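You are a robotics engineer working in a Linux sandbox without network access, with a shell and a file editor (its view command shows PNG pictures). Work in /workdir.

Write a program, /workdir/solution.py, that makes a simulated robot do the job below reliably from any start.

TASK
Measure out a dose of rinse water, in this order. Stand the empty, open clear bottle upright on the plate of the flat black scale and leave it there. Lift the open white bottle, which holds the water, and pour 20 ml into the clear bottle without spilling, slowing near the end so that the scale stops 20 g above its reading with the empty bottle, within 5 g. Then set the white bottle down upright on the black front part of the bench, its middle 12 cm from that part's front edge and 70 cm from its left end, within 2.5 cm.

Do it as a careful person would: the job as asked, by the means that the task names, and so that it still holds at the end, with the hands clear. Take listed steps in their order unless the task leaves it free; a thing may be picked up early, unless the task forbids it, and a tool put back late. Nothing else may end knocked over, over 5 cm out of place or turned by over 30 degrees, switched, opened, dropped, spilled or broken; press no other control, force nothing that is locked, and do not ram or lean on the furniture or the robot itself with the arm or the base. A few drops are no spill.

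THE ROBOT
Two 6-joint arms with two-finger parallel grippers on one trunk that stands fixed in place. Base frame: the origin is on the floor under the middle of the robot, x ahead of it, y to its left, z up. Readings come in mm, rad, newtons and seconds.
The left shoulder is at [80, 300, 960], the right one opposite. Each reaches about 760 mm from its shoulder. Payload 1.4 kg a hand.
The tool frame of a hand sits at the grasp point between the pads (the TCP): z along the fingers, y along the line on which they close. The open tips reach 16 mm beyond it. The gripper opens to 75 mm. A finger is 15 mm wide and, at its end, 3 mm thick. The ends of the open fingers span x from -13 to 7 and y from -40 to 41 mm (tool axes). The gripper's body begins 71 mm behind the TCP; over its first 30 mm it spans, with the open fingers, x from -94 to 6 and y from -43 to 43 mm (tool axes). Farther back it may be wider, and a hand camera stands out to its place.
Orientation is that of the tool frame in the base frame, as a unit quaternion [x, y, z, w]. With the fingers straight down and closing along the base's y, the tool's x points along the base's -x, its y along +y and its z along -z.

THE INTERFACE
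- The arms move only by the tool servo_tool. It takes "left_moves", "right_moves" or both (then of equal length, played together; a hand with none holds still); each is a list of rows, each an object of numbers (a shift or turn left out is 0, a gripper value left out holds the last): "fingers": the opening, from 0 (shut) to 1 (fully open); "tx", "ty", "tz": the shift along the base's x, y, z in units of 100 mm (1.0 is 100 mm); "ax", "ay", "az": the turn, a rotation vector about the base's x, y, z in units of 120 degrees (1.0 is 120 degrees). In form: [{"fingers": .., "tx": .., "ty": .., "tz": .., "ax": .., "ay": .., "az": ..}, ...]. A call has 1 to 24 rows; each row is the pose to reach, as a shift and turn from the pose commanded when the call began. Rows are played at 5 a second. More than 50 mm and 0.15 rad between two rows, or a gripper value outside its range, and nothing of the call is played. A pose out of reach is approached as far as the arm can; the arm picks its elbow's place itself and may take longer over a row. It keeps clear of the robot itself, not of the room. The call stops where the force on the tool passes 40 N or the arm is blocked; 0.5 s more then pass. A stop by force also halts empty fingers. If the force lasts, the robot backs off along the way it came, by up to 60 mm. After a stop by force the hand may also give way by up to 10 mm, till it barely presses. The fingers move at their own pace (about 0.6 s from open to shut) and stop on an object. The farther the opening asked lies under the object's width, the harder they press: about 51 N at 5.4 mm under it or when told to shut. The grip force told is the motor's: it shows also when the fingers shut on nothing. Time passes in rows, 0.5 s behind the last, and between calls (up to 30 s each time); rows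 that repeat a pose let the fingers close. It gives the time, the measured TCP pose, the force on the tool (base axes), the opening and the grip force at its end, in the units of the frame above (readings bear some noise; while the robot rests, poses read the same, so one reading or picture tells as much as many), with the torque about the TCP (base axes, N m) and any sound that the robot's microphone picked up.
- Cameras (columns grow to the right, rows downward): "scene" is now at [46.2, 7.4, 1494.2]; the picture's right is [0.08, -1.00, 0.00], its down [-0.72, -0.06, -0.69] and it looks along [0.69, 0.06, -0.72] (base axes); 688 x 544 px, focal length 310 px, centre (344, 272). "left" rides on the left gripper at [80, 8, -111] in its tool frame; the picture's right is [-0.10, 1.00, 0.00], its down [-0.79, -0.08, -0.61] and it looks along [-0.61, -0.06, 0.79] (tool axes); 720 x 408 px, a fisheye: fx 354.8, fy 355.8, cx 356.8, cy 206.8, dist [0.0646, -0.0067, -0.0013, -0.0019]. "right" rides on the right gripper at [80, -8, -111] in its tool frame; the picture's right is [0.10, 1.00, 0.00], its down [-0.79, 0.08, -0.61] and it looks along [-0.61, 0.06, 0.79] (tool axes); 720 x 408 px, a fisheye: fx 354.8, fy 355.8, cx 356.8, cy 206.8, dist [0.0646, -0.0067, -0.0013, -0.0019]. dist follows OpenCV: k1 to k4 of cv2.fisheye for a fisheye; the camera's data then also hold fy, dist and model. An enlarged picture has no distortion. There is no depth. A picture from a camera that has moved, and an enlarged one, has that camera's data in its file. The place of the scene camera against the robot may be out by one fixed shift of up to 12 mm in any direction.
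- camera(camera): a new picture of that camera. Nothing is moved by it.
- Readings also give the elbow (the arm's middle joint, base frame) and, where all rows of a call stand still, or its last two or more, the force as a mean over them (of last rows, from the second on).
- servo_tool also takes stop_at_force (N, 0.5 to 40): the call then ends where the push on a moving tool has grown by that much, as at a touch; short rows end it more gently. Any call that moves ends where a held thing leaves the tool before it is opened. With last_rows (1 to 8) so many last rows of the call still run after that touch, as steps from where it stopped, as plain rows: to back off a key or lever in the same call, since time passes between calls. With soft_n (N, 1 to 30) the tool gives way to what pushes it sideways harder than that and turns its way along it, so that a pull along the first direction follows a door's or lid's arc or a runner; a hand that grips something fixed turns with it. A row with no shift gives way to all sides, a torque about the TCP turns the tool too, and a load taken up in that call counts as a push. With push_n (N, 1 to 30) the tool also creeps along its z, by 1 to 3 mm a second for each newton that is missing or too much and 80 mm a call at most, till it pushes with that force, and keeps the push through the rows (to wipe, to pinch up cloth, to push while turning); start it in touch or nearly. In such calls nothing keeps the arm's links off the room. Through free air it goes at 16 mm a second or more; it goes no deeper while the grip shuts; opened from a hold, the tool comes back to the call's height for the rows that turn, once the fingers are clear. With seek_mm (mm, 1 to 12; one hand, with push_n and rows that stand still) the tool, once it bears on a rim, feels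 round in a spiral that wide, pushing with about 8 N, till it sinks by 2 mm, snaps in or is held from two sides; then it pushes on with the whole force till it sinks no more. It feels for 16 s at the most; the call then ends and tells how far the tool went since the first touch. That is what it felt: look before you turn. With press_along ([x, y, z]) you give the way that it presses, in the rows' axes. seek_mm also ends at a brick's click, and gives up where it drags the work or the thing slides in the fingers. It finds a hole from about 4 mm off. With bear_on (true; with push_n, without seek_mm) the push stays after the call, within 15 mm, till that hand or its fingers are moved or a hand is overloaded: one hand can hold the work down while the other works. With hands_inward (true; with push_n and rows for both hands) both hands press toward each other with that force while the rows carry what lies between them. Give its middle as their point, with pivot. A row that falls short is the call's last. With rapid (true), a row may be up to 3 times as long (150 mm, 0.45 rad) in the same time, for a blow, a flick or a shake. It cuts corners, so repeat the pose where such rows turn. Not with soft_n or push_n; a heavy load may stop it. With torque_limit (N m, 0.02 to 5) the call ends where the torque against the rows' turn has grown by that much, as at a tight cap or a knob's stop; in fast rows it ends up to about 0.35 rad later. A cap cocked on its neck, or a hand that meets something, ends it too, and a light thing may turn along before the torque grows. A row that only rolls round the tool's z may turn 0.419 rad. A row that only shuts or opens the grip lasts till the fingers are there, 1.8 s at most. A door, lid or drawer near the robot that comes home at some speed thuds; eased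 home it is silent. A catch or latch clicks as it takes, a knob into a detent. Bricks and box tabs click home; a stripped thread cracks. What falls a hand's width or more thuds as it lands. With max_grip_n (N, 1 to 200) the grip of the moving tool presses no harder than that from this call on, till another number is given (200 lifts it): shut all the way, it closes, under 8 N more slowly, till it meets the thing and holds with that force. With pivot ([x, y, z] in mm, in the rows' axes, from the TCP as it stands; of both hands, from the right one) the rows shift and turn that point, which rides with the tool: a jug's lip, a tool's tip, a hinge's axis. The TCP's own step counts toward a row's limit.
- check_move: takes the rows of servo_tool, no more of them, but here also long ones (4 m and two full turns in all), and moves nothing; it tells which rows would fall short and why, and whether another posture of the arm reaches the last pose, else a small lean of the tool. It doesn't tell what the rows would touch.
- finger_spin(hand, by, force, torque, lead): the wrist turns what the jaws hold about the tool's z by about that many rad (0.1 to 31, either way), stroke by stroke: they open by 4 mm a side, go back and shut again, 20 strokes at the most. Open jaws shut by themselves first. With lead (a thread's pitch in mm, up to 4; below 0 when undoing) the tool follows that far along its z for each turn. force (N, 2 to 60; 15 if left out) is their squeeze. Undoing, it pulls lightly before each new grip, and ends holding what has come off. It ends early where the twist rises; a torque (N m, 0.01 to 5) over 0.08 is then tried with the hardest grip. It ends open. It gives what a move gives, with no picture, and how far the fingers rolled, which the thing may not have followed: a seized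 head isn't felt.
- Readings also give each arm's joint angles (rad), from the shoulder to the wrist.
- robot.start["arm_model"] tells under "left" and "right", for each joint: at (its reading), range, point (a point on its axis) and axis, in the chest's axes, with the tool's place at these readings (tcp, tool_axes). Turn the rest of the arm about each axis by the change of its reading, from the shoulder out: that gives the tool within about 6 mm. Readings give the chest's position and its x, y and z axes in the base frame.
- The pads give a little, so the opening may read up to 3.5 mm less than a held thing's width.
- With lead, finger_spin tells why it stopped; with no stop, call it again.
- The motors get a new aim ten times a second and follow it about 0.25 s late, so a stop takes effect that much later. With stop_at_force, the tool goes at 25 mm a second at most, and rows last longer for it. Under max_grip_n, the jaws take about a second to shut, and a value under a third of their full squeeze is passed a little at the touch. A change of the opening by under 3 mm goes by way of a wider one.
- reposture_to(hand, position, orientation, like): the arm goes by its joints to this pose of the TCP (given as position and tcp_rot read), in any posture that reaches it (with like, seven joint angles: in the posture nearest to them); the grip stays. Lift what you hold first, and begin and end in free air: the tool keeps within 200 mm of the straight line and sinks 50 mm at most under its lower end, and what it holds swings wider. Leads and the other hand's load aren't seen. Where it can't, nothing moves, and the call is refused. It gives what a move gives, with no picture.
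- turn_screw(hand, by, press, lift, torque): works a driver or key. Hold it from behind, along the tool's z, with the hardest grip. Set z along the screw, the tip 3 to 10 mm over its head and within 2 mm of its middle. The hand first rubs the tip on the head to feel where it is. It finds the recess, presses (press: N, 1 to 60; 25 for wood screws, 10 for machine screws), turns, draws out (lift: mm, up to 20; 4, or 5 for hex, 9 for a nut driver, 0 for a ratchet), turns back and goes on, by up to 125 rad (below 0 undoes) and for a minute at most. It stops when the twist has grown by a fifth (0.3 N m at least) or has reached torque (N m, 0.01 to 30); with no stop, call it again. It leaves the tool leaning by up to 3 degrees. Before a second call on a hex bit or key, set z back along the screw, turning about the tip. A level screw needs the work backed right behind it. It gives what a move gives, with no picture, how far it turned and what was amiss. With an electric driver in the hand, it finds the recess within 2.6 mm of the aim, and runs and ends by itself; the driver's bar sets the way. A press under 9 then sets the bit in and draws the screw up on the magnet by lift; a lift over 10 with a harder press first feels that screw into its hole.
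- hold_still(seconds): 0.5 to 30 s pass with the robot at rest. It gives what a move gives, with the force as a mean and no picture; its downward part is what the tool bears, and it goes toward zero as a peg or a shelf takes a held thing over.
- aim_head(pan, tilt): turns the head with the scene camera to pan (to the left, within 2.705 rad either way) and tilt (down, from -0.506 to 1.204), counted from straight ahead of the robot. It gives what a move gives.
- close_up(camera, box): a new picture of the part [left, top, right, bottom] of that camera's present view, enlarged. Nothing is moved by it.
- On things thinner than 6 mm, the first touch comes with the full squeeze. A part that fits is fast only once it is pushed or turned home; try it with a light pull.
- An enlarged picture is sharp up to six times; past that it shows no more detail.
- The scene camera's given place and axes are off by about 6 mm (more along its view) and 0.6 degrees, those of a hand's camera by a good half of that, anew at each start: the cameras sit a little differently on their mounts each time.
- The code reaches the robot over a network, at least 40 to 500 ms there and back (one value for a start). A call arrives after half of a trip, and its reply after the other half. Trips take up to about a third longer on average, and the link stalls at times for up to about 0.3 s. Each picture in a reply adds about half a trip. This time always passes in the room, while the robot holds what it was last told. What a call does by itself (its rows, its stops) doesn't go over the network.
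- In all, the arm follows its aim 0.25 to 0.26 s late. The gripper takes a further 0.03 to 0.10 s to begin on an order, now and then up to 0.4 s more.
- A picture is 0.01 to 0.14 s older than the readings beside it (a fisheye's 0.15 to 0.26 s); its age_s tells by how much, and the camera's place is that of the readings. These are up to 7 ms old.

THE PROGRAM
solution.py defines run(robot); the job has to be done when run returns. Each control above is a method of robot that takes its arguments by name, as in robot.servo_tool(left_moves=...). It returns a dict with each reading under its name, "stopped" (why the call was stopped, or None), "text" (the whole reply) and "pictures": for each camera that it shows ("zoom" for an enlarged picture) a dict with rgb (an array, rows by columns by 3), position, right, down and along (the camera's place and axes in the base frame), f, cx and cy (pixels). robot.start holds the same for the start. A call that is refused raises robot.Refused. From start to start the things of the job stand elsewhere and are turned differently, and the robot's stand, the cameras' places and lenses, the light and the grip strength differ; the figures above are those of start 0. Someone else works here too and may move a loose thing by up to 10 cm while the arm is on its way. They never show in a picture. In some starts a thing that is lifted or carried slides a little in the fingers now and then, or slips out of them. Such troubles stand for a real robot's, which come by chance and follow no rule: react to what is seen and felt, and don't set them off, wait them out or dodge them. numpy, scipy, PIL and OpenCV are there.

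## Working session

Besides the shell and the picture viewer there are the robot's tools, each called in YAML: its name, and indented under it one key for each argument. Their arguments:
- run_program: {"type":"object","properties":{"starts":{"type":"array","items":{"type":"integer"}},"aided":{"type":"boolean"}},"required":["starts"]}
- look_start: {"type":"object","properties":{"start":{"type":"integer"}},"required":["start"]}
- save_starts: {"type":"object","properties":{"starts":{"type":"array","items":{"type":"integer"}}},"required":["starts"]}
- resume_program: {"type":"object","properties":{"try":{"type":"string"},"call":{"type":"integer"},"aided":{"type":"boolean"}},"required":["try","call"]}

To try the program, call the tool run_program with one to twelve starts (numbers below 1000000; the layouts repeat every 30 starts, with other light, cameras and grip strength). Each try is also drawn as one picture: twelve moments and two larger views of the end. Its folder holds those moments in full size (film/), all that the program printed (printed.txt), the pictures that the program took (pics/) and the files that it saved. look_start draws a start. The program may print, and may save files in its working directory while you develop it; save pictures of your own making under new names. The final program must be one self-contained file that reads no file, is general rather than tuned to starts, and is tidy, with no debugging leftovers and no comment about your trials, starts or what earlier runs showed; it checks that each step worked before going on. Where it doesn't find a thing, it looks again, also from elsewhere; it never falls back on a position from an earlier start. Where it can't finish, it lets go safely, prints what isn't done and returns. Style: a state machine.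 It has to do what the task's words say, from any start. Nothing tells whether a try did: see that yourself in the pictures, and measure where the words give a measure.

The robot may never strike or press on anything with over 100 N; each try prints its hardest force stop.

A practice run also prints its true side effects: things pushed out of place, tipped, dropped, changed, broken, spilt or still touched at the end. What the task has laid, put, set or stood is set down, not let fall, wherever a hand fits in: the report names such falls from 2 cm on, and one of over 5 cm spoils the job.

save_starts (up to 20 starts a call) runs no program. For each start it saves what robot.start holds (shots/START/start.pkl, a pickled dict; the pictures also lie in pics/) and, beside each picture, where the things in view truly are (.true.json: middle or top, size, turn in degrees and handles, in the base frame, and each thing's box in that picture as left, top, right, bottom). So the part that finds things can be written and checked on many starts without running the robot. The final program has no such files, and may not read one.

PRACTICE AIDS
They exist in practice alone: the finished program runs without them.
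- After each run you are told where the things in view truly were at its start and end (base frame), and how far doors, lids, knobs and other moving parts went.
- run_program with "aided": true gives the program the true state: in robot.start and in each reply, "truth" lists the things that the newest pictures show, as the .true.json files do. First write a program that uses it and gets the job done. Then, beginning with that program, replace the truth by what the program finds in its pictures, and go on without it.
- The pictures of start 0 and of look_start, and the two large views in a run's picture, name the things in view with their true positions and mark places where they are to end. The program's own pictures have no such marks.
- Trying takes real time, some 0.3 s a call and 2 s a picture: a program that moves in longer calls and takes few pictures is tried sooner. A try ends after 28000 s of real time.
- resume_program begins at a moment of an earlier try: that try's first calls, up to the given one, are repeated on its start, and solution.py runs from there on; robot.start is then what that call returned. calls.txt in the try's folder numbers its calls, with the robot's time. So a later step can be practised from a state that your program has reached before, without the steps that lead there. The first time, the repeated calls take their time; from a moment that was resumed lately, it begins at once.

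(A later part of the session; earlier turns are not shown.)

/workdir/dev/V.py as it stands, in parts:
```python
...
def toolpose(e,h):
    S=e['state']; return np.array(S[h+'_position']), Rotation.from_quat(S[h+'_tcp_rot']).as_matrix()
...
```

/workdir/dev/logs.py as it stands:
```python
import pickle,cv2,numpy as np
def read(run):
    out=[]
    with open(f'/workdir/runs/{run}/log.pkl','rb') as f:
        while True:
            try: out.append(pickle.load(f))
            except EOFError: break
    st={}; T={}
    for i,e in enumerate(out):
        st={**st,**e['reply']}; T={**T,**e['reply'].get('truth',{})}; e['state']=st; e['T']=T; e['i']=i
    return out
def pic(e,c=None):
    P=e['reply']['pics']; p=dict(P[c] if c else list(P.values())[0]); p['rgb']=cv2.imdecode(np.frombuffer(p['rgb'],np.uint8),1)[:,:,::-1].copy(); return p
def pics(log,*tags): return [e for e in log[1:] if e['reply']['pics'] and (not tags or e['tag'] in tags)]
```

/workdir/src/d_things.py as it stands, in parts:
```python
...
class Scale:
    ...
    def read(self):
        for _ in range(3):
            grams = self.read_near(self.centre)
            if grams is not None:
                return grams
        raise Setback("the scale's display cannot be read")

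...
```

```bash
cd /workdir && cat > dev/q30.py <<'E'
from V import *
L=read(sys.argv[1]); a,b=int(sys.argv[2]),int(sys.argv[3])
for e in L[a:b]:
    S=e['state']; t=e['T'].get('alcohol refill bottle',{}); c=e['T'].get('clear spray bottle',{})
    P,R=toolpose(e,'right')
    print(e['i'],e['name'][:6],e['stack'][:2],'w',S['right_gripper_width'],S['right_grasp_force'],'q',np.round(np.array(S['right_joint angles'])[[0,1,3,4,5,6]]*57.3,1),'F',S['right_contact_force'],'|',t.get('centre'),t.get('tilt'),t.get('turn'),'rel',R.T@(np.array(t.get('centre',[0,0,0]))-P),'|',c.get('centre'),c.get('tilt'))
print(L[a]['T'])
E
python dev/q30.py 020_start25 66 135
```

```text
66 camera ['sight', 'off_centre'] w 75.0 0.1 q [ 17.9  49.3 100.3 -42.3  89.4   1.1] F [-3.7, -1.7, 2.4] | [666.0, -103.0, 835.0] 0 None rel [-5.3 -1.6 24.7] | [648.0, 58.0, 868.0] 0
67 servo_ ['move', 'advance'] w 75.0 0.1 q [ 18.   52.9  92.7 -38.5  89.5   1.1] F [-5.2, -1.5, 2.1] | [666.0, -103.0, 835.0] 0 None rel [ 2.4 -2.4  2.6] | [648.0, 58.0, 868.0] 0
68 servo_ ['grip', 'pick_up'] w 66.1 36.1 q [ 18.   53.1  92.2 -38.1  89.4   1.1] F [-3.7, -1.0, 0.4] | [666.0, -104.0, 835.0] 0 None rel [ 2.7 -3.8  1.3] | [648.0, 58.0, 868.0] 0
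69 servo_ ['pick_up', 'fetch_white'] w 66.1 36.3 q [ 18.   52.8  92.1 -37.9  89.4   1.1] F [2.2, 0.7, -5.8] | [666.0, -103.0, 835.0] 0 None rel [ 5.5 -2.8  1.8] | [648.0, 58.0, 868.0] 0
70 servo_ ['move', 'pick_up'] w 66.1 35.7 q [ 18.1  46.3  90.8 -29.5  89.4   1.1] F [1.2, -0.4, -5.7] | [667.0, -103.0, 884.0] 1 None rel [ 5.7 -3.8  2.4] | [648.0, 58.0, 868.0] 0
71 close_ ['look_for', 'confirm'] w 66.1 35.7 q [ 18.1  46.3  90.8 -29.5  89.4   1.1] F [1.2, -0.4, -5.7] | [667.0, -103.0, 885.0] 1 None rel [ 4.7 -3.8  2.1] | [648.0, 58.0, 868.0] 0
72 servo_ ['move', 'watch'] w 66.1 36.2 q [ 18.1  46.3  90.7 -29.5  89.4   1.1] F [0.9, -0.7, -5.3] | [667.0, -103.0, 885.0] 1 None rel [ 4.9 -3.8  2. ] | [648.0, 58.0, 868.0] 0
73 camera ['sight', 'watch'] w 66.1 36.2 q [ 18.1  46.3  90.7 -29.5  89.4   1.1] F [0.9, -0.7, -5.3] | [667.0, -103.0, 885.0] 1 None rel [ 4.9 -3.8  2. ] | [648.0, 58.0, 868.0] 0
74 servo_ ['move', 'bring'] w 66.1 35.6 q [19.7 61.8 54.6 -9.1 84.1 -0.6] F [-12.0, -4.0, -2.0] | [729.0, -48.0, 911.0] 0 None rel [ 5.5 -4.7  1.6] | [648.0, 58.0, 868.0] 0
75 servo_ ['tilt_to', 'bring'] w 66.1 36.3 q [ 24.5  57.9  51.5   6.6  80.9 -61.7] F [-1.1, -1.7, -2.2] | [708.0, -20.0, 944.0] 54 None rel [4.9 3.1 2.5] | [648.0, 58.0, 868.0] 0
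76 close_ ['glance', 'measure'] w 66.1 36.3 q [ 24.5  57.9  51.5   6.6  80.9 -61.7] F [-1.1, -1.7, -2.2] | [708.0, -20.0, 944.0] 54 None rel [4.9 3.1 2.5] | [648.0, 58.0, 868.0] 0
77 servo_ ['move', 'watch'] w 66.1 36.1 q [ 24.6  58.   51.5   6.6  80.9 -61.7] F [-5.3, -1.5, -2.7] | [708.0, -20.0, 944.0] 54 None rel [4.8 2.7 2.3] | [648.0, 58.0, 868.0] 0
78 camera ['sight', 'watch'] w 66.1 36.1 q [ 24.6  58.   51.5   6.6  80.9 -61.7] F [-5.3, -1.5, -2.7] | [708.0, -20.0, 944.0] 54 None rel [4.8 2.7 2.3] | [648.0, 58.0, 868.0] 0
79 close_ ['glance', 'measure'] w 66.1 36.1 q [ 24.6  58.   51.5   6.6  80.9 -61.7] F [-5.3, -1.5, -2.7] | [708.0, -19.0, 944.0] 54 None rel [4.  3.  2.8] | [648.0, 58.0, 868.0] 0
80 servo_ ['tilt_to', 'aim'] w 66.1 36.3 q [ 27.2  59.   44.7  15.8  85.4 -69.4] F [-16.1, -8.0, -4.8] | [699.0, -5.0, 957.0] 62 None rel [4.  3.4 3.3] | [648.0, 58.0, 868.0] 0
81 close_ ['glance', 'track'] w 66.1 36.3 q [ 27.2  59.   44.7  15.8  85.4 -69.4] F [-16.1, -8.0, -4.8] | [699.0, -5.0, 957.0] 62 None rel [4.  3.4 3.3] | [648.0, 58.0, 868.0] 0
82 servo_ ['tilt_to', 'aim'] w 66.1 35.9 q [ 28.   61.1  39.5  21.1  87.3 -74.8] F [-2.7, -2.4, -3.3] | [699.0, -2.0, 958.0] 67 None rel [3.3 3.7 4.1] | [648.0, 58.0, 868.0] 0
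83 close_ ['glance', 'track'] w 66.1 35.9 q [ 28.   61.1  39.5  21.1  87.3 -74.8] F [-2.7, -2.4, -3.3] | [699.0, -2.0, 958.0] 67 None rel [3.3 3.7 4.1] | [648.0, 58.0, 868.0] 0
84 servo_ ['tilt_to', 'aim'] w 66.1 36.3 q [ 29.   60.7  41.8  19.4  90.7 -77.4] F [10.2, 4.9, -3.0] | [698.0, -1.0, 951.0] 69 None rel [3.5 5.3 6.4] | [648.0, 58.0, 868.0] 0
85 close_ ['glance', 'measure'] w 66.1 36.3 q [ 29.   60.7  41.8  19.4  90.7 -77.4] F [10.2, 4.9, -3.0] | [698.0, -1.0, 952.0] 70 None rel [3.4 4.5 5.8] | [648.0, 58.0, 868.0] 0
86 servo_ ['move', 'watch'] w 66.1 35.4 q [ 29.1  60.7  41.8  19.3  90.9 -77.6] F [8.5, 3.3, -3.1] | [697.0, -1.0, 952.0] 70 None rel [3.7 5.7 5.2] | [648.0, 58.0, 868.0] 0
87 camera ['sight', 'watch'] w 66.1 35.4 q [ 29.1  60.7  41.8  19.3  90.9 -77.6] F [8.5, 3.3, -3.1] | [698.0, -1.0, 953.0] 70 None rel [3.9 4.3 5.4] | [648.0, 58.0, 868.0] 0
88 close_ ['glance', 'measure'] w 66.1 35.4 q [ 29.1  60.7  41.8  19.3  90.9 -77.6] F [8.5, 3.3, -3.1] | [698.0, 0.0, 953.0] 68 None rel [3.  4.2 5.8] | [648.0, 58.0, 868.0] 0
89 servo_ ['tilt_to', 'steady'] w 66.1 35.9 q [ 30.   61.1  40.6  17.7  91.6 -76.9] F [-5.5, -2.9, -2.8] | [699.0, 11.0, 964.0] 69 None rel [3.5 4.5 5.4] | [648.0, 58.0, 868.0] 0
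90 servo_ ['tilt_to', 'steady'] w 66.1 35.8 q [ 29.8  61.3  40.3  18.5  91.2 -76.7] F [-1.0, -1.0, -1.4] | [698.0, 11.0, 960.0] 68 None rel [1.6 4.8 5.9] | [648.0, 58.0, 868.0] 0
91 servo_ ['tilt_to', 'steady'] w 66.1 35.7 q [ 29.9  61.9  40.   19.4  91.3 -76.8] F [-9.7, -5.1, -4.1] | [697.0, 11.0, 954.0] 68 None rel [2.9 3.6 5.9] | [647.0, 58.0, 869.0] 1
92 servo_ ['tilt_to', 'steady'] w 66.1 35.4 q [ 29.8  61.8  40.4  18.8  91.6 -76.8] F [4.7, 2.7, -3.4] | [698.0, 10.0, 952.0] 69 None rel [1.8 5.  6.7] | [647.0, 58.0, 869.0] 0
93 servo_ ['creep_to', 'creep'] w 66.1 36.2 q [ 29.8  61.8  40.8  18.3  90.2 -80.2] F [7.3, 3.8, -1.8] | [698.0, 14.0, 952.0] 71 None rel [1.9 5.5 6.7] | [645.0, 59.0, 869.0] 2
94 close_ ['read_near', 'read'] w 66.1 36.2 q [ 29.8  61.8  40.8  18.3  90.2 -80.2] F [7.3, 3.8, -1.8] | [698.0, 14.0, 952.0] 71 None rel [1.9 5.5 6.7] | [645.0, 59.0, 869.0] 2
95 hold_s ['wait', 'dose'] w 66.1 35.7 q [ 29.8  61.8  40.8  18.3  90.2 -80.2] F [6.8, 3.1, -2.4] | [698.0, 14.0, 952.0] 71 None rel [1.8 5.3 6.8] | [645.0, 59.0, 869.0] 2
96 close_ ['read_near', 'read'] w 66.1 35.7 q [ 29.8  61.8  40.8  18.3  90.2 -80.2] F [6.8, 3.1, -2.4] | [698.0, 14.0, 952.0] 71 None rel [1.8 5.3 6.8] | [645.0, 59.0, 869.0] 2
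97 servo_ ['creep_to', 'creep'] w 66.1 36.3 q [ 29.8  61.8  40.5  16.7  91.8 -72.6] F [10.3, 5.8, -1.7] | [701.0, 11.0, 956.0] 65 None rel [2.9 5.2 7.2] | [648.0, 58.0, 868.0] 0
98 hold_s ['wait', 'read_at_rest'] w 66.1 35.7 q [ 29.8  61.8  40.5  16.7  91.8 -72.6] F [3.0, 1.7, -2.6] | [701.0, 11.0, 956.0] 65 None rel [2.9 4.9 7. ] | [648.0, 58.0, 868.0] 0
99 close_ ['read_near', 'read'] w 66.1 35.7 q [ 29.8  61.8  40.5  16.7  91.8 -72.6] F [3.0, 1.7, -2.6] | [701.0, 11.0, 956.0] 65 None rel [2.9 4.9 7. ] | [648.0, 58.0, 868.0] 0
100 hold_s ['wait', 'read_at_rest'] w 66.1 35.7 q [ 29.8  61.8  40.5  16.7  91.8 -72.6] F [2.5, 2.6, -2.1] | [701.0, 11.0, 956.0] 65 None rel [2.9 4.9 7. ] | [648.0, 58.0, 868.0] 0
101 close_ ['read_near', 'read'] w 66.1 35.7 q [ 29.8  61.8  40.5  16.7  91.8 -72.6] F [2.5, 2.6, -2.1] | [701.0, 11.0, 956.0] 65 None rel [2.9 4.9 7. ] | [648.0, 58.0, 868.0] 0
102 hold_s ['wait', 'read_at_rest'] w 66.1 35.8 q [ 29.8  61.8  40.5  16.7  91.8 -72.6] F [3.4, 1.6, -3.0] | [701.0, 11.0, 956.0] 65 None rel [2.8 4.8 6.9] | [648.0, 58.0, 868.0] 0
103 close_ ['read_near', 'read'] w 66.1 35.8 q [ 29.8  61.8  40.5  16.7  91.8 -72.6] F [3.4, 1.6, -3.0] | [701.0, 11.0, 956.0] 65 None rel [2.8 4.8 6.9] | [648.0, 58.0, 868.0] 0
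104 servo_ ['tilt_to', 'draw_back'] w 66.1 35.4 q [ 27.5  60.9  41.2  18.7  85.1 -69.4] F [14.8, 8.2, -2.0] | [699.0, 3.0, 948.0] 58 None rel [2.7 5.9 7.3] | [648.0, 58.0, 868.0] 0
105 servo_ ['tilt_to', 'aim'] w 66.1 36.1 q [ 27.8  59.7  41.6  17.6  85.9 -69.3] F [8.7, 3.7, -3.1] | [701.0, 2.0, 964.0] 59 None rel [5.2 4.1 6.5] | [648.0, 58.0, 868.0] 0
106 close_ ['glance', 'track'] w 66.1 36.1 q [ 27.8  59.7  41.6  17.6  85.9 -69.3] F [8.7, 3.7, -3.1] | [701.0, 2.0, 964.0] 59 None rel [5.2 4.1 6.5] | [648.0, 58.0, 868.0] 0
107 close_ ['glance', 'measure'] w 66.1 36.1 q [ 27.8  59.7  41.6  17.6  85.9 -69.3] F [8.7, 3.7, -3.1] | [701.0, 2.0, 964.0] 59 None rel [5.2 4.1 6.5] | [648.0, 58.0, 868.0] 0
108 servo_ ['move', 'watch'] w 66.1 36.0 q [ 27.8  59.7  41.7  17.6  85.9 -69.3] F [6.7, 2.7, -2.9] | [701.0, 2.0, 964.0] 59 None rel [5.4 4.3 6.6] | [648.0, 58.0, 868.0] 0
109 camera ['sight', 'watch'] w 66.1 36.0 q [ 27.8  59.7  41.7  17.6  85.9 -69.3] F [6.7, 2.7, -2.9] | [701.0, 2.0, 964.0] 59 None rel [5.4 4.3 6.6] | [648.0, 58.0, 868.0] 0
110 close_ ['glance', 'measure'] w 66.1 36.0 q [ 27.8  59.7  41.7  17.6  85.9 -69.3] F [6.7, 2.7, -2.9] | [701.0, 2.0, 964.0] 59 None rel [5.4 4.3 6.6] | [648.0, 58.0, 868.0] 0
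111 servo_ ['tilt_to', 'aim'] w 66.1 35.6 q [ 28.5  64.4  32.4  23.4  87.9 -74. ] F [3.3, 2.7, -1.1] | [706.0, 7.0, 965.0] 64 None rel [4.8 3.9 6.3] | [648.0, 58.0, 868.0] 0
112 close_ ['glance', 'track'] w 66.1 35.6 q [ 28.5  64.4  32.4  23.4  87.9 -74. ] F [3.3, 2.7, -1.1] | [706.0, 7.0, 965.0] 64 None rel [4.8 3.9 6.3] | [648.0, 58.0, 868.0] 0
113 servo_ ['tilt_to', 'aim'] w 66.1 35.5 q [ 29.6  64.   36.   21.5  91.3 -77.1] F [0.1, -0.8, -4.1] | [703.0, 7.0, 950.0] 67 None rel [4.7 4.8 7.1] | [648.0, 58.0, 868.0] 0
114 close_ ['glance', 'measure'] w 66.1 35.5 q [ 29.6  64.   36.   21.5  91.3 -77.1] F [0.1, -0.8, -4.1] | [703.0, 7.0, 950.0] 67 None rel [4.7 4.8 7.1] | [648.0, 58.0, 868.0] 0
115 servo_ ['move', 'watch'] w 66.1 35.5 q [ 29.6  63.9  36.   21.5  91.3 -77.1] F [5.8, 3.3, -2.5] | [703.0, 7.0, 950.0] 67 None rel [5.  5.1 7.2] | [648.0, 58.0, 868.0] 0
116 camera ['sight', 'watch'] w 66.1 35.5 q [ 29.6  63.9  36.   21.5  91.3 -77.1] F [5.8, 3.3, -2.5] | [703.0, 7.0, 950.0] 67 None rel [5.  5.1 7.2] | [648.0, 58.0, 868.0] 0
117 close_ ['glance', 'measure'] w 66.1 35.5 q [ 29.6  63.9  36.   21.5  91.3 -77.1] F [5.8, 3.3, -2.5] | [703.0, 8.0, 950.0] 67 None rel [4.1 5.1 7.6] | [648.0, 58.0, 868.0] 0
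118 servo_ ['tilt_to', 'steady'] w 66.1 35.9 q [ 29.5  63.7  34.3  21.8  91.1 -76.9] F [10.6, 6.0, -1.1] | [705.0, 9.0, 966.0] 68 None rel [4.3 5.1 7.2] | [648.0, 58.0, 868.0] 0
119 servo_ ['tilt_to', 'steady'] w 66.1 35.7 q [ 29.5  63.7  35.7  21.2  91.1 -77. ] F [5.8, 2.9, -1.9] | [704.0, 9.0, 958.0] 68 None rel [2.5 4.8 7.2] | [648.0, 58.0, 868.0] 0
120 servo_ ['tilt_to', 'steady'] w 66.1 35.6 q [ 29.6  63.7  36.2  21.5  90.8 -77.1] F [1.5, 0.3, -4.0] | [702.0, 9.0, 953.0] 67 None rel [4.3 4.3 6.8] | [648.0, 58.0, 868.0] 0
121 servo_ ['tilt_to', 'steady'] w 66.1 35.2 q [ 29.4  63.7  35.5  21.5  91.  -77. ] F [0.6, 0.6, -2.7] | [703.0, 9.0, 958.0] 67 None rel [1.9 5.5 6.7] | [648.0, 58.0, 868.0] 0
122 servo_ ['creep_to', 'creep'] w 66.1 34.9 q [ 29.6  63.7  35.1  22.7  89.7 -80.2] F [11.7, 6.2, -0.9] | [702.0, 12.0, 959.0] 69 None rel [3.8 5.1 7.1] | [648.0, 58.0, 868.0] 0
123 close_ ['read_near', 'read'] w 66.1 34.9 q [ 29.6  63.7  35.1  22.7  89.7 -80.2] F [11.7, 6.2, -0.9] | [702.0, 12.0, 958.0] 69 None rel [3.9 5.9 7.6] | [648.0, 58.0, 868.0] 0
124 servo_ ['creep_to', 'creep'] w 66.1 35.5 q [ 29.4  63.7  36.1  23.9  90.4 -80.7] F [-1.9, -1.5, -2.8] | [698.0, 8.0, 948.0] 69 None rel [1.5 4.8 6.8] | [640.0, 63.0, 869.0] 0
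125 close_ ['glance', 'track'] w 66.1 35.5 q [ 29.4  63.7  36.1  23.9  90.4 -80.7] F [-1.9, -1.5, -2.8] | [698.0, 8.0, 948.0] 69 None rel [1.5 4.8 6.8] | [640.0, 63.0, 869.0] 0
126 servo_ ['creep_to', 'creep'] w 66.1 35.6 q [ 29.4  63.7  36.   20.7  91.2 -73.5] F [-9.2, -5.4, -5.0] | [703.0, 9.0, 955.0] 65 None rel [1.9 4.9 6.9] | [640.0, 63.0, 868.0] 0
127 hold_s ['wait', 'read_at_rest'] w 66.1 35.6 q [ 29.4  63.7  36.   20.7  91.2 -73.5] F [-3.8, -2.6, -4.1] | [703.0, 9.0, 955.0] 65 None rel [2.  5.2 7.1] | [640.0, 63.0, 868.0] 0
128 close_ ['read_near', 'read'] w 66.1 35.6 q [ 29.4  63.7  36.   20.7  91.2 -73.5] F [-3.8, -2.6, -4.1] | [703.0, 9.0, 955.0] 65 None rel [2.  5.2 7.1] | [640.0, 63.0, 868.0] 0
129 hold_s ['wait', 'read_at_rest'] w 66.1 35.5 q [ 29.4  63.7  35.9  20.7  91.2 -73.5] F [-4.2, -1.4, -4.9] | [703.0, 9.0, 956.0] 65 None rel [1.9 4.7 6.8] | [640.0, 63.0, 868.0] 0
130 close_ ['read_near', 'read'] w 66.1 35.5 q [ 29.4  63.7  35.9  20.7  91.2 -73.5] F [-4.2, -1.4, -4.9] | [703.0, 9.0, 956.0] 65 None rel [1.9 4.7 6.8] | [640.0, 63.0, 868.0] 0
131 hold_s ['wait', 'read_at_rest'] w 66.1 35.8 q [ 29.4  63.7  35.9  20.7  91.2 -73.5] F [-3.9, -2.1, -4.1] | [703.0, 9.0, 956.0] 65 None rel [1.9 4.9 6.9] | [640.0, 63.0, 868.0] 0
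132 close_ ['read_near', 'read'] w 66.1 35.8 q [ 29.4  63.7  35.9  20.7  91.2 -73.5] F [-3.9, -2.1, -4.1] | [703.0, 9.0, 956.0] 65 None rel [1.9 4.9 6.9] | [640.0, 63.0, 868.0] 0
133 servo_ ['tilt_to', 'draw_back'] w 66.1 35.2 q [ 27.3  61.8  39.7  19.   85.5 -69.8] F [10.2, 4.5, -2.9] | [703.0, 0.0, 949.0] 59 None rel [2.7 5.7 6.6] | [640.0, 63.0, 868.0] 0
134 servo_ ['tilt_to', 'aim'] w 66.1 35.5 q [ 27.2  61.   39.7  17.8  85.2 -69.4] F [4.2, 2.9, -3.8] | [705.0, 2.0, 962.0] 59 None rel [2.  6.3 6.9] | [640.0, 63.0, 868.0] 0
{'clear spray bottle': {'name': 'clear spray bottle', 'centre': [648.0, 58.0, 868.0], 'size': [67.0, 65.0, 181.0], 'yaw': -137.0, 'tilt': 0, 'foot_top_z': [778.0, 959.0]}, 'parcel scale pan': {'name': 'parcel scale pan', 'top': [669.0, 70.0, 778.0], 'size': [146.0, 140.0], 'yaw': -90.0}, 'alcohol refill bottle': {'name': 'alcohol refill bottle', 'centre': [666.0, -103.0, 835.0], 'size': [68.0, 68.0, 150.0], 'yaw': 44.0, 'tilt': 0, 'foot_top_z': [760.0, 910.0]}, 'repair bench': {'name': 'repair bench', 'top': [890.0, -40.0, 760.0], 'size': [1180.0, 860.0], 'yaw': -90.0}, 'parcel scale tare button': {'name': 'parcel scale tare button', 'centre': [565.0, 15.0, 779.0], 'handles': [[565.0, 15.0, 781.0]], 'moves': 'slides', 'axis': [0.0, 0.0, -1.0], 'now': -0.0, 'shut_open': [0.0, 2.0]}, 'parcel scale': {'name': 'parcel scale', 'centre': [651.0, 70.0, 769.0], 'size': [170.0, 220.0, 18.0], 'yaw': -90.0, 'tilt': 0, 'foot_top_z': [760.0, 778.0]}}
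```

```bash
cd /workdir && ls runs | tr '\n' ' ' && for r in runs/01[4-9]* runs/020*; do echo -n "$(basename $r): "; grep -o 'glance.*err \[[^]]*\].*read [0-9.]* true [0-9]*' $r/printed.txt | sed -E 's/.*err \[([^]]*)\].*read ([0-9.]*) true ([0-9]*)/\1 \2 \3/' | awk '{printf "%.0f/%.0f ", $2, $4-$5}' | cut -c1-200; echo; done
```

```text
003_start0 004_start0 005_start0 006_start0 007_start0 008_start0 009_start0 010_start1 010_start3 010_start8 011_start2 011_start4 012_start4 013_start4 014_start5 014_start6 014_start7 014_start9 015_start6 016_start10 016_start11 017_start10 017_start11 017_start12 017_start13 017_start14 017_start15 017_start16 017_start17 018_start18 018_start19 018_start20 018_start21 018_start22 018_start23 018_start24 018_start25 018_start26 018_start27 018_start28 018_start29 019_start28 020_start18 020_start19 020_start25 020_start28 014_start5: -5/2 -5/2 -0/1 -0/1 -0/1 -0/1 -0/1 0/1 0/2 -0/2 -0/1 1/1 -1/2 -0/1 0/1 -0/1 -0/1 0/1 0/2 -0/1 0/2 0/1 

014_start6: 1/-0 -0/-0 0/-0 0/-0 0/-0 0/-0 -0/-0 0/0 -0/-0 0/0 -0/-1 -0/0 0/0 -0/0 0/-0 -0/-0 0/0 0/0 -0/-0 

014_start7: -3/1 -4/1 1/1 0/1 -1/0 -1/0 -0/1 0/1 0/0 0/1 0/1 -0/1 0/1 -0/0 1/1 -0/1 0/1 0/1 -1/0 0/1 

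014_start9: 0/1 0/1 -0/1 0/2 -0/2 -0/2 0/2 -0/2 0/2 -0/1 -0/2 0/2 -0/1 -0/2 -0/2 0/1 -0/2 -0/1 0/2 1/1 -1/2 -0/2 0/2 

015_start6: 0/-0 0/-0 -0/0 -0/-1 0/0 -0/-1 0/-0 -0/-1 -0/0 0/-1 -0/0 0/-0 -0/0 -0/-0 

016_start10: 
016_start11: 
017_start10: -2/-0 -3/-0 1/-1 -0/-0 0/0 0/0 -0/-1 0/-1 0/-0 -0/0 0/-0 0/0 -0/-0 0/-1 -0/-0 0/-1 0/-0 -0/-0 -0/-0 

017_start11: 4/-1 3/-1 1/-2 0/-1 0/-1 0/-1 -0/-1 0/-1 -0/-1 0/-2 0/-2 0/-1 -0/-1 0/-1 -0/-1 -0/-2 0/-1 

017_start12: -4/1 -3/1 0/1 -0/1 0/1 0/1 0/2 0/1 -0/2 -0/1 0/1 0/1 -0/1 -0/1 0/2 -0/1 0/2 0/1 0/2 -0/1 0/2 1/1 

017_start13: -2/3 -1/3 -2/3 -1/3 -0/3 -1/3 0/3 -0/3 0/3 -0/3 0/3 0/3 -0/3 0/3 -0/3 0/3 -0/2 -0/3 -0/2 0/3 -0/3 0/3 -0/4 0/3 0/4 -0/3 

017_start14: -3/1 -3/1 0/2 -0/1 0/1 0/1 0/2 -0/1 -0/1 0/1 0/1 -0/1 0/1 0/1 0/0 -1/1 0/1 0/1 -0/1 0/0 0/1 

017_start15: -3/2 -3/2 -0/2 -0/2 -2/3 -2/3 -0/4 -3/4 -3/4 -3/4 -2/4 -0/5 0/5 -1/5 0/5 -0/5 0/5 -0/5 1/5 -1/4 -0/5 0/4 0/5 -0/5 0/5 0/4 0/4 -0/5 0/5 0/5 -0/5 0/5 0/5 0/4 -0/5 0/5 0/5 

017_start16: 5/-0 4/-0 -1/-1 0/-1 -0/-1 -1/-1 0/-0 -0/-1 -0/-0 0/-1 -0/-0 0/-0 -0/-0 -0/-0 -0/-0 0/-1 0/-1 0/-1 0/-0 

017_start17: 3/1 2/1 -0/1 0/1 -0/1 -1/1 0/2 -0/1 0/1 -0/1 -0/1 0/1 -0/1 0/1 0/2 -0/1 0/1 0/1 -0/1 0/1 -1/1 0/1 

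018_start18: -5/2 -4/2 0/2 0/1 0/2 -0/2 0/2 -0/1 0/2 0/1 -0/2 0/1 0/2 -0/1 0/2 -0/1 0/2 -0/1 -0/2 -0/1 0/1 -0/1 0/1 

018_start19: 0/2 -0/2 -1/1 -0/1 -1/2 -0/2 1/2 -0/1 0/2 -0/1 0/2 -0/2 0/2 0/2 -0/2 0/1 -0/2 0/2 -1/2 0/2 0/1 -0/1 0/2 

018_start20: 2/1 1/1 -0/1 -0/1 -0/1 0/1 -0/1 0/1 0/1 0/0 -0/0 -0/1 -0/1 0/1 -0/0 -0/1 0/1 -0/1 0/1 0/1 0/1 

018_start21: -2/3 -1/3 -2/3 -1/3 -0/3 -0/3 0/3 0/3 -0/3 -0/3 -0/3 0/3 -0/3 0/3 -0/2 -0/3 0/3 0/3 -0/2 -0/2 1/2 -0/2 -0/3 0/3 -1/2 

018_start22: -7/2 -5/2 -0/2 0/2 -0/2 -0/2 -0/2 -0/2 0/2 0/2 -0/2 0/2 -0/2 -0/2 0/2 -0/2 0/2 0/2 0/2 0/2 -0/3 0/2 0/2 0/2 -0/2 -0/2 

018_start23: -4/1 -4/1 1/1 -0/1 0/1 -0/1 0/1 -0/1 -0/0 0/1 -0/1 -0/1 -0/2 0/1 -0/1 0/1 0/1 -0/1 -0/1 -0/1 -0/1 0/1 

018_start24: 2/1 1/1 0/0 -0/0 -0/1 0/1 -0/1 0/0 -0/1 -0/0 0/0 -0/0 0/1 0/1 0/1 -0/-0 0/1 -0/0 -0/1 0/0 

018_start25: 
018_start26: -0/1 0/1 1/1 -0/0 0/0 0/0 0/0 -0/0 0/0 -0/0 0/1 0/0 -0/1 -0/0 0/1 0/0 -0/0 -0/0 -0/0 -0/0 

018_start27: -4/3 -4/3 0/3 0/3 0/2 -0/2 0/2 -0/2 0/3 -0/2 0/2 -0/2 -0/3 0/2 -0/2 0/3 0/3 0/2 -0/2 0/3 -0/3 0/2 -1/3 0/2 

018_start28: 3/2 2/2 -1/2 -0/2 -3/4 -3/4 -0/4 0/3 -0/4 0/3 0/3 -0/3 -0/4 0/3 -0/4 0/3 -0/4 0/3 1/4 -0/4 0/4 0/3 -0/4 -0/3 -0/4 0/3 -0/3 4/2 2/2 -1/2 -0/2 -0/2 -0/2 4/2 2/2 -1/2 -0/2 -0/2 0/2 

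018_start29: 0/1 -0/1 1/1 -0/1 -0/1 0/1 0/1 -0/1 -0/1 0/1 -0/2 -0/1 0/2 -0/1 -0/1 1/1 -1/1 0/1 0/1 -1/1 0/1 -0/1 

019_start28: 
020_start18: -5/2 -5/2 -0/1 0/1 -0/1 -1/1 0/1 -0/2 0/2 -0/1 -0/2 0/1 -0/2 0/2 0/1 -0/2 -0/2 0/1 -0/1 -0/2 0/1 -0/2 -0/2 0/1 0/2 

020_start19: -0/2 -1/2 -1/1 0/2 -0/1 -1/1 -1/2 -0/2 0/2 -0/2 0/2 0/2 -0/2 0/2 -1/2 -1/2 2/2 -0/2 -0/2 1/2 -0/2 -0/2 -2/2 -0/2 0/2 -0/2 0/2 -0/2 0/2 -0/2 0/2 0/2 -0/2 -0/2 0/2 0/2 -0/2 0/2 0/2 

020_start25: -1/1 -1/1 0/1 0/1 -3/2 -6/4 -4/4 -4/4 -4/4 0/4 0/5 0/5 2/5 -2/4 -1/5 0/5 5/5 0/5 0/5 -0/5 -0/4 0/5 0/5 0/5 -0/4 0/4 0/5 -1/5 0/4 0/4 0/5 -0/5 -5/5 -5/5 -4/5 0/6 0/6 -1/6 -0/6 0/7 -0/7 -4/7 -4/7 -3/7 0

020_start28: 5/3 4/3 -1/3 -0/3 0/3 -0/3 0/3 0/3 0/3 -0/3 -0/3 0/3 0/3 0/3 0/3 -0/4 0/4 -0/3 0/4 -0/4 0/3 0/4 0/3 -0/3 0/4 -0/4 0/3 -0/4 0/4 -0/4 
```

```bash
cd /workdir && cut -c1-190 runs/020_start19/printed.txt | grep -v 'sight\|look_for\|off centre' | sed -n '17,140p'
```

```text
  76.5 # 50 FETCH_WHITE [146 s]
  95.2 # 61   approached; true foot [ 624. -107.  760.] 0 was [ 624. -107.  760.]
 100.9 # 64   picked white bottle 67.0 32.2
 100.9 # 64 BRING [194 s]
 110.8 # 70   glance [0.61, 1.56] err [-0.7 -0.5 -5.4] tilt 55.0 read 54.6 true 53 lip [-30.5  -0.6  15.4]
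 115.1 # 73   glance [0.68, 1.51] err [-0.5 -0.8 -5.2] tilt 55.0 read 54.6 true 53 lip [-30.5  -0.7  16.4]
 115.1 # 73 AIM [244 s]
 120.5 # 75   glance [0.64, 1.37] err [ 0.2 -1.   0.7] tilt 63.0 read 63.4 true 62 lip [-6.2  0.1 25.5]
 123.9 # 77   glance [0.62, 1.27] err [0.2 0.  1.3] tilt 68.0 read 67.9 true 66 lip [-3.7  2.1 25.5]
 127.9 # 79   glance [0.63, 1.25] err [ 0.1 -0.3  0.5] tilt 72.0 read 72.2 true 71 lip [-1.2  4.3  8. ]
 132.6 # 82   glance [0.64, 1.18] err [-0.1 -0.6  0.2] tilt 72.0 read 72.2 true 71 lip [-1.2  4.3  7. ]
 138.8 # 84   steady lip [-2.2  3.2 13.2]
 138.8 # 84 POUR [325 s]
 140.5 # 85   creep 74.00 read 73.89 lip [0.1 0.1 9.7] daim [  0   0   0  13 -22 -60] dq [ -1  -3   5  12 -16 -49]
 140.5 # 86   grams 38 tilt 74.0 read 73.9 true 72 lip [ 1.8  1.6 10.7]
 142.3 # 87   creep 74.35 read 74.30 lip [ 0.4 -0.1  9. ] daim [ 0  0  0  0  0 -9] dq [ 1  0  0  2  0 -9]
 142.3 # 88   glance [0.61, 1.05] err [-0.3 -1.  -0.5] tilt 74.3 read 74.3 true 72 lip [ 1.8  1.3 10.7]
 142.3 # 89   grams 38 tilt 74.3 read 74.3 true 72 lip [ 1.8  1.3 10.7]
 147.2 # 90   creep 74.70 read 74.67 lip [ 0.1 -0.4 10.6] daim [  0   0   0 -18   0  -7] dq [ 0 -1 -1 -8 -3 -7]
 147.2 # 91   glance [0.62, 1.04] err [-0.1 -0.  -0.4] tilt 74.7 read 74.7 true 73 lip [ 2.1  2.1 11.4]
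 147.2 # 92   grams 38 tilt 74.7 read 74.7 true 73 lip [ 2.1  2.1 11.4]
 151.7 # 93   creep 75.05 read 75.46 lip [ 0.  -0.6 10.7] daim [ 0  0  0  0  0 -8] dq [  1  -2   3  -5   3 -14]
 151.7 # 94   glance [0.66, 1.02] err [ 0.   0.2 -0.2] tilt 75.0 read 75.5 true 73 lip [ 1.5  2.4 12.4]
 151.7 # 95   grams 38 tilt 75.0 read 75.5 true 73 lip [ 1.5  2.4 12.4]
 156.4 # 96   creep 75.40 read 75.38 lip [ 0.8 -1.   8.9] daim [ 0  0  0 16  0  0] dq [ 1  0  0  7 -1  0]
 156.4 # 97   glance [0.63, 1.02] err [-0.  -0.3  0.4] tilt 75.4 read 75.4 true 73 lip [ 2.1  1.7 11.4]
 156.4 # 98   grams 38 tilt 75.4 read 75.4 true 73 lip [ 2.1  1.7 11.4]
 161.0 # 99   creep 75.75 read 75.56 lip [ 0.3 -1.6  9.6] daim [  0   0   0   0   0 -12] dq [-2 -1  1 -1 -6 -7]
 161.0 #100   glance [0.65, 1.04] err [ 0.1  0.3 -0.1] tilt 75.7 read 75.6 true 74 lip [ 2.3  1.2 11.1]
 161.0 #101   grams 38 tilt 75.7 read 75.6 true 74 lip [ 2.3  1.2 11.1]
 165.8 #102   creep 76.10 read 75.99 lip [-0.  -1.6  9.6] daim [  0   0   0   0   0 -11] dq [-1 -1  0  2 -1 -9]
 165.8 #103   glance [0.65, 1.05] err [0.1 0.2 0.1] tilt 76.1 read 76.0 true 74 lip [ 2.3  0.9 11.1]
 165.8 #104   grams 38 tilt 76.1 read 76.0 true 74 lip [ 2.3  0.9 11.1]
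 170.6 #105   creep 76.45 read 76.65 lip [ 1.6 -2.4  8.2] daim [ 0  0  0  0  0 -9] dq [  3  -1   1   8   2 -14]
 170.6 #106   glance [0.64, 1.07] err [-0.1 -0.5 -0.1] tilt 76.4 read 76.6 true 75 lip [ 3.  -0.3  8.8]
 174.6 #107   creep 71.45 read 71.38 lip [-2.8  0.6 14.1] daim [  0   0   0 -18  31 132] dq [ -1   0  -1 -13  23 124]
 174.6 #107 WEIGH [510 s]
 176.0 #109   grams 38 tilt 71.4 read 71.4 true 70 lip [-1.   2.9 15.3]
 177.9 #111   grams 38 tilt 71.4 read 71.4 true 70 lip [-1.   2.9 15.3]
 179.8 #113   grams 38 tilt 71.4 read 71.4 true 70 lip [-1.   2.8 15.3]
the pour was cut short
 182.0 #114 AIM [566 s]
 183.2 #116   glance [0.6, 1.47] err [0.3 0.1 2.2] tilt 63.0 read 62.9 true 61 lip [-9.9  2.9 28.7]
 187.0 #118   glance [0.61, 1.36] err [-0.2 -1.2  0.9] tilt 68.0 read 67.9 true 66 lip [-10.3   5.5  26.5]
 190.9 #120   glance [0.63, 1.21] err [-0.4 -0.7 -1.6] tilt 72.0 read 71.8 true 70 lip [-6.3  5.3 15.3]
 195.0 #123   glance [0.63, 1.26] err [-0.1  1.5  0.2] tilt 72.0 read 71.9 true 70 lip [-6.3  5.4 15.3]
 204.0 #127   steady lip [-3.   2.8 13.2]
 204.0 #127 POUR [686 s]
 206.1 #128   creep 74.95 read 74.95 lip [ 0.8  0.7 12.6] daim [  0   0   0  10 -22 -82] dq [  0  -2  -6  17 -23 -73]
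 206.1 #129   grams 38 tilt 74.9 read 74.9 true 73 lip [ 4.5  3.4 14.4]
 207.9 #130   creep 75.30 read 75.18 lip [ 0.1 -0.8 11.1] daim [  0   0   0  21   0 -10] dq [-2 -1 -1 13 -3 -9]
 207.9 #131   glance [0.66, 1.3] err [ 0.1 -0.4  0.6] tilt 75.3 read 75.2 true 73 lip [ 4.3  1.8 13.4]
 207.9 #132   grams 38 tilt 75.3 read 75.2 true 73 lip [ 4.3  1.8 13.4]
 212.1 #133   creep 75.65 read 75.63 lip [ 0.7 -2.9  9.1] daim [  0   0   0  12   0 -12] dq [  1  -1   0  14   1 -12]
 212.1 #134   glance [0.66, 1.3] err [-0. -0. -0.] tilt 75.6 read 75.6 true 74 lip [ 4.3  0.2 10.1]
 215.7 #135   creep 70.65 read 70.63 lip [-3.  -0.6 12.7] daim [  0   0   0 -26  30 130] dq [ -1   0   0  -4  21 117]
 215.7 #135 WEIGH [744 s]
 217.0 #137   grams 38 tilt 70.6 read 70.6 true 69 lip [ 0.7  2.6 14.6]
 218.9 #139   grams 38 tilt 70.6 read 70.6 true 69 lip [ 0.7  2.6 14.6]
 220.8 #141   grams 38 tilt 70.6 read 70.6 true 69 lip [ 0.7  2.5 14.6]
the pour was cut short
 222.8 #142 AIM [774 s]
 224.2 #144   glance [0.62, 1.41] err [0.1 1.2 1.4] tilt 63.0 read 62.9 true 61 lip [-9.2  3.2 27.7]
 228.1 #146   glance [0.6, 1.32] err [ 0.1 -0.2  0.7] tilt 68.0 read 68.0 true 66 lip [-9.7  4.9 27.5]
 231.9 #148   glance [0.63, 1.28] err [ 0.1 -0.2  0.6] tilt 72.0 read 72.0 true 70 lip [-5.1  4.1 13.3]
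 236.0 #151   glance [0.61, 1.2] err [-0.3 -1.5  0.7] tilt 72.0 read 72.0 true 70 lip [-5.1  4.1 12.3]
 240.8 #152   steady lip [-2.3  3.1 11.7]
 240.8 #152 POUR [848 s]
 242.9 #153   creep 74.95 read 75.09 lip [ 0.9  2.6 10.2] daim [  0   0   0  -1 -27 -80] dq [  2   1  -1  -2 -12 -69]
 242.9 #154   grams 38 tilt 74.9 read 75.1 true 73 lip [ 1.1  5.  12.4]
 244.7 #155   creep 75.30 read 75.08 lip [ 2.2  2.2 10.5] daim [ 0  0  0  0  0 -4] dq [ -1  -1   1   1 -11  -6]
 244.7 #156   glance [0.67, 1.01] err [-0.  -0.  -0.2] tilt 75.3 read 75.1 true 73 lip [ 3.2  4.6 12.4]
 244.7 #157   grams 38 tilt 75.3 read 75.1 true 73 lip [ 3.2  4.6 12.4]
 249.0 #158   creep 75.65 read 75.66 lip [ 1.7  2.2 10.2] daim [ 0  0  0  0 11 -7] dq [ 1  0 -1  1  7 -8]
 249.0 #159   glance [0.66, 1.02] err [0.  0.1 0.1] tilt 75.6 read 75.7 true 74 lip [ 2.   4.9 12.1]
 249.0 #160   grams 38 tilt 75.6 read 75.7 true 74 lip [ 2.8  5.5 12.1]
 253.7 #161   creep 76.00 read 76.13 lip [1.9 1.5 8.5] daim [  0   0   0  18   0 -10] dq [ 1  0  0  8  4 -9]
 253.7 #162   glance [0.66, 1.04] err [-0.1 -0.2  0. ] tilt 76.0 read 76.1 true 74 lip [ 2.6  4.1 10.1]
 253.7 #163   grams 38 tilt 76.0 read 76.1 true 74 lip [ 2.6  4.1 11.1]
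 258.1 #164   creep 76.35 read 76.30 lip [0.5 1.1 8.5] daim [ 0  0  0  0 13  3] dq [ 0 -1 -1  5  7  0]
 258.1 #165   glance [0.65, 1.04] err [ 0.   0.2 -0.4] tilt 76.3 read 76.3 true 74 lip [ 1.9  4.  10.1]
 258.1 #166   grams 38 tilt 76.3 read 76.3 true 74 lip [ 1.9  4.  10.1]
 262.7 #167   creep 76.70 read 76.54 lip [0.6 1.4 7.7] daim [  0   0   0   0   0 -11] dq [ 0  1 -1  0  0 -5]
 262.7 #168   glance [0.65, 1.03] err [-0.  -0.1  0.3] tilt 76.7 read 76.5 true 75 lip [2.  3.9 8.8]
 262.7 #169   grams 38 tilt 76.7 read 76.5 true 75 lip [2.  3.9 8.8]
 267.2 #170   creep 77.05 read 77.07 lip [0.6 1.  7.7] daim [  0   0   0   0   0 -10] dq [  0  -1   1   0   0 -11]
 267.2 #171   glance [0.64, 1.04] err [ 0.   0.1 -0. ] tilt 77.0 read 77.1 true 75 lip [2.  3.5 9.8]
 267.2 #172   grams 38 tilt 77.0 read 77.1 true 75 lip [2.  3.5 9.8]
 270.9 #173   creep 77.40 read 77.55 lip [0.5 0.9 6.8] daim [ 0  0  0  0  0 -7] dq [  0   1   0   0   0 -10]
 270.9 #174   glance [0.64, 1.04] err [ 0.  -0.   0.5] tilt 77.4 read 77.5 true 76 lip [2.1 3.1 8.5]
 270.9 #175   grams 38 tilt 77.4 read 77.5 true 76 lip [2.1 3.1 8.5]
 274.7 #176   creep 77.75 read 77.79 lip [0.5 0.8 7.3] daim [ 0  0  0  0  0 -5] dq [ 0  0  0  0  0 -5]
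 274.7 #177   glance [0.63, 1.0] err [ 0.   0.1 -0.1] tilt 77.7 read 77.8 true 76 lip [1.5 3.8 8.5]
 274.7 #178   grams 38 tilt 77.7 read 77.8 true 76 lip [1.5 3.8 8.5]
 279.0 #179   creep 78.10 read 78.08 lip [0.6 0.8 7. ] daim [ 0  0  0  0  0 -7] dq [ 0  0  0  0  0 -6]
 279.0 #180   glance [0.64, 1.0] err [0.  0.  0.1] tilt 78.1 read 78.1 true 76 lip [1.5 3.5 8.5]
 279.0 #181   grams 38 tilt 78.1 read 78.1 true 76 lip [1.5 3.5 8.5]
 282.7 #182   creep 78.45 read 78.43 lip [0.5 1.  6.6] daim [ 0  0  0  0  0 -8] dq [ 0  1 -1 -1  0 -7]
 282.7 #183   glance [0.62, 1.0] err [-0.  -0.2  0.3] tilt 78.4 read 78.4 true 76 lip [1.5 3.3 9.5]
 282.7 #184   grams 38 tilt 78.4 read 78.4 true 76 lip [2.3 3.9 9.5]
 286.5 #185   creep 78.80 read 78.82 lip [0.4 0.7 6.8] daim [ 0  0  0  0  0 -8] dq [ 0  0  0  0  0 -8]
 286.5 #186   glance [0.62, 1.0] err [-0. -0. -0.] tilt 78.8 read 78.8 true 77 lip [2.4 3.6 8.2]
 286.5 #187   grams 38 tilt 78.8 read 78.8 true 77 lip [2.4 3.6 8.2]
 290.3 #188   creep 79.15 read 79.35 lip [0.4 0.4 6.8] daim [ 0  0  0  0  0 -7] dq [  0  -1  -1   2   0 -11]
 290.3 #189   glance [0.61, 0.98] err [ 0.   0.1 -0.2] tilt 79.1 read 79.3 true 77 lip [2.3 3.2 8.2]
 290.3 #190   grams 38 tilt 79.1 read 79.3 true 77 lip [2.3 3.2 8.2]
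 294.5 #191   creep 79.50 read 79.51 lip [-0.6  0.7  6.4] daim [ 0  0  0  0  0 -6] dq [-2  1  0 -2  0 -3]
 294.5 #192   glance [0.62, 0.97] err [0.  0.  0.2] tilt 79.5 read 79.5 true 77 lip [2.3 3.2 9.2]
 294.5 #193   grams 38 tilt 79.5 read 79.5 true 77 lip [2.3 3.2 9.2]
 298.6 #194   creep 79.85 read 79.69 lip [0.8 0.7 6.5] daim [ 0  0  0  0  0 -7] dq [ 2 -1  1  1  0 -4]
 298.6 #195   glance [0.61, 0.97] err [-0.1 -0.3 -0.1] tilt 79.8 read 79.7 true 78 lip [2.4 2.9 7.8]
 298.6 #196   grams 38 tilt 79.8 read 79.7 true 78 lip [2.4 2.9 7.8]
 302.5 #197   creep 80.20 read 80.48 lip [0.2 1.5 8.9] daim [  0   0   0 -18   0  -9] dq [  0  -1  -1 -10   2 -12]
 302.5 #198   glance [0.61, 0.94] err [ 0.   0.2 -0.5] tilt 80.2 read 80.5 true 78 lip [ 1.9  4.6 10.8]
 302.5 #199   grams 43 tilt 80.2 read 80.5 true 78 lip [ 1.9  4.6 10.8]
 306.6 #201   grams 45 tilt 80.2 read 80.5 true 78 lip [ 1.9  4.6 10.8]
 308.5 #202   creep 80.55 read 80.49 lip [0.2 1.7 8.2] daim [ 0  0  0  0  0 -2] dq [ 0  0  1 -1  0  0]
 308.5 #203   glance [0.6, 0.94] err [0. 0. 0.] tilt 80.5 read 80.5 true 78 lip [ 1.9  4.6 10.8]
 308.5 #204   grams 48 tilt 80.5 read 80.5 true 78 lip [ 1.9  4.6 10.8]
 312.9 #206   grams 49 tilt 80.5 read 80.5 true 78 lip [ 1.9  4.6 10.8]
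 314.7 #207   creep 80.90 read 80.80 lip [0.2 1.5 7.8] daim [ 0  0  0  0  0 -8] dq [ 0  0 -1  2  0 -7]
 314.7 #208   grams 50 tilt 80.9 read 80.8 true 79 lip [2.  4.4 9.5]
 316.6 #210   grams 51 tilt 80.9 read 80.8 true 79 lip [2.  4.4 9.5]
 318.6 #212   grams 52 tilt 80.9 read 80.8 true 79 lip [2.  4.4 9.5]
```

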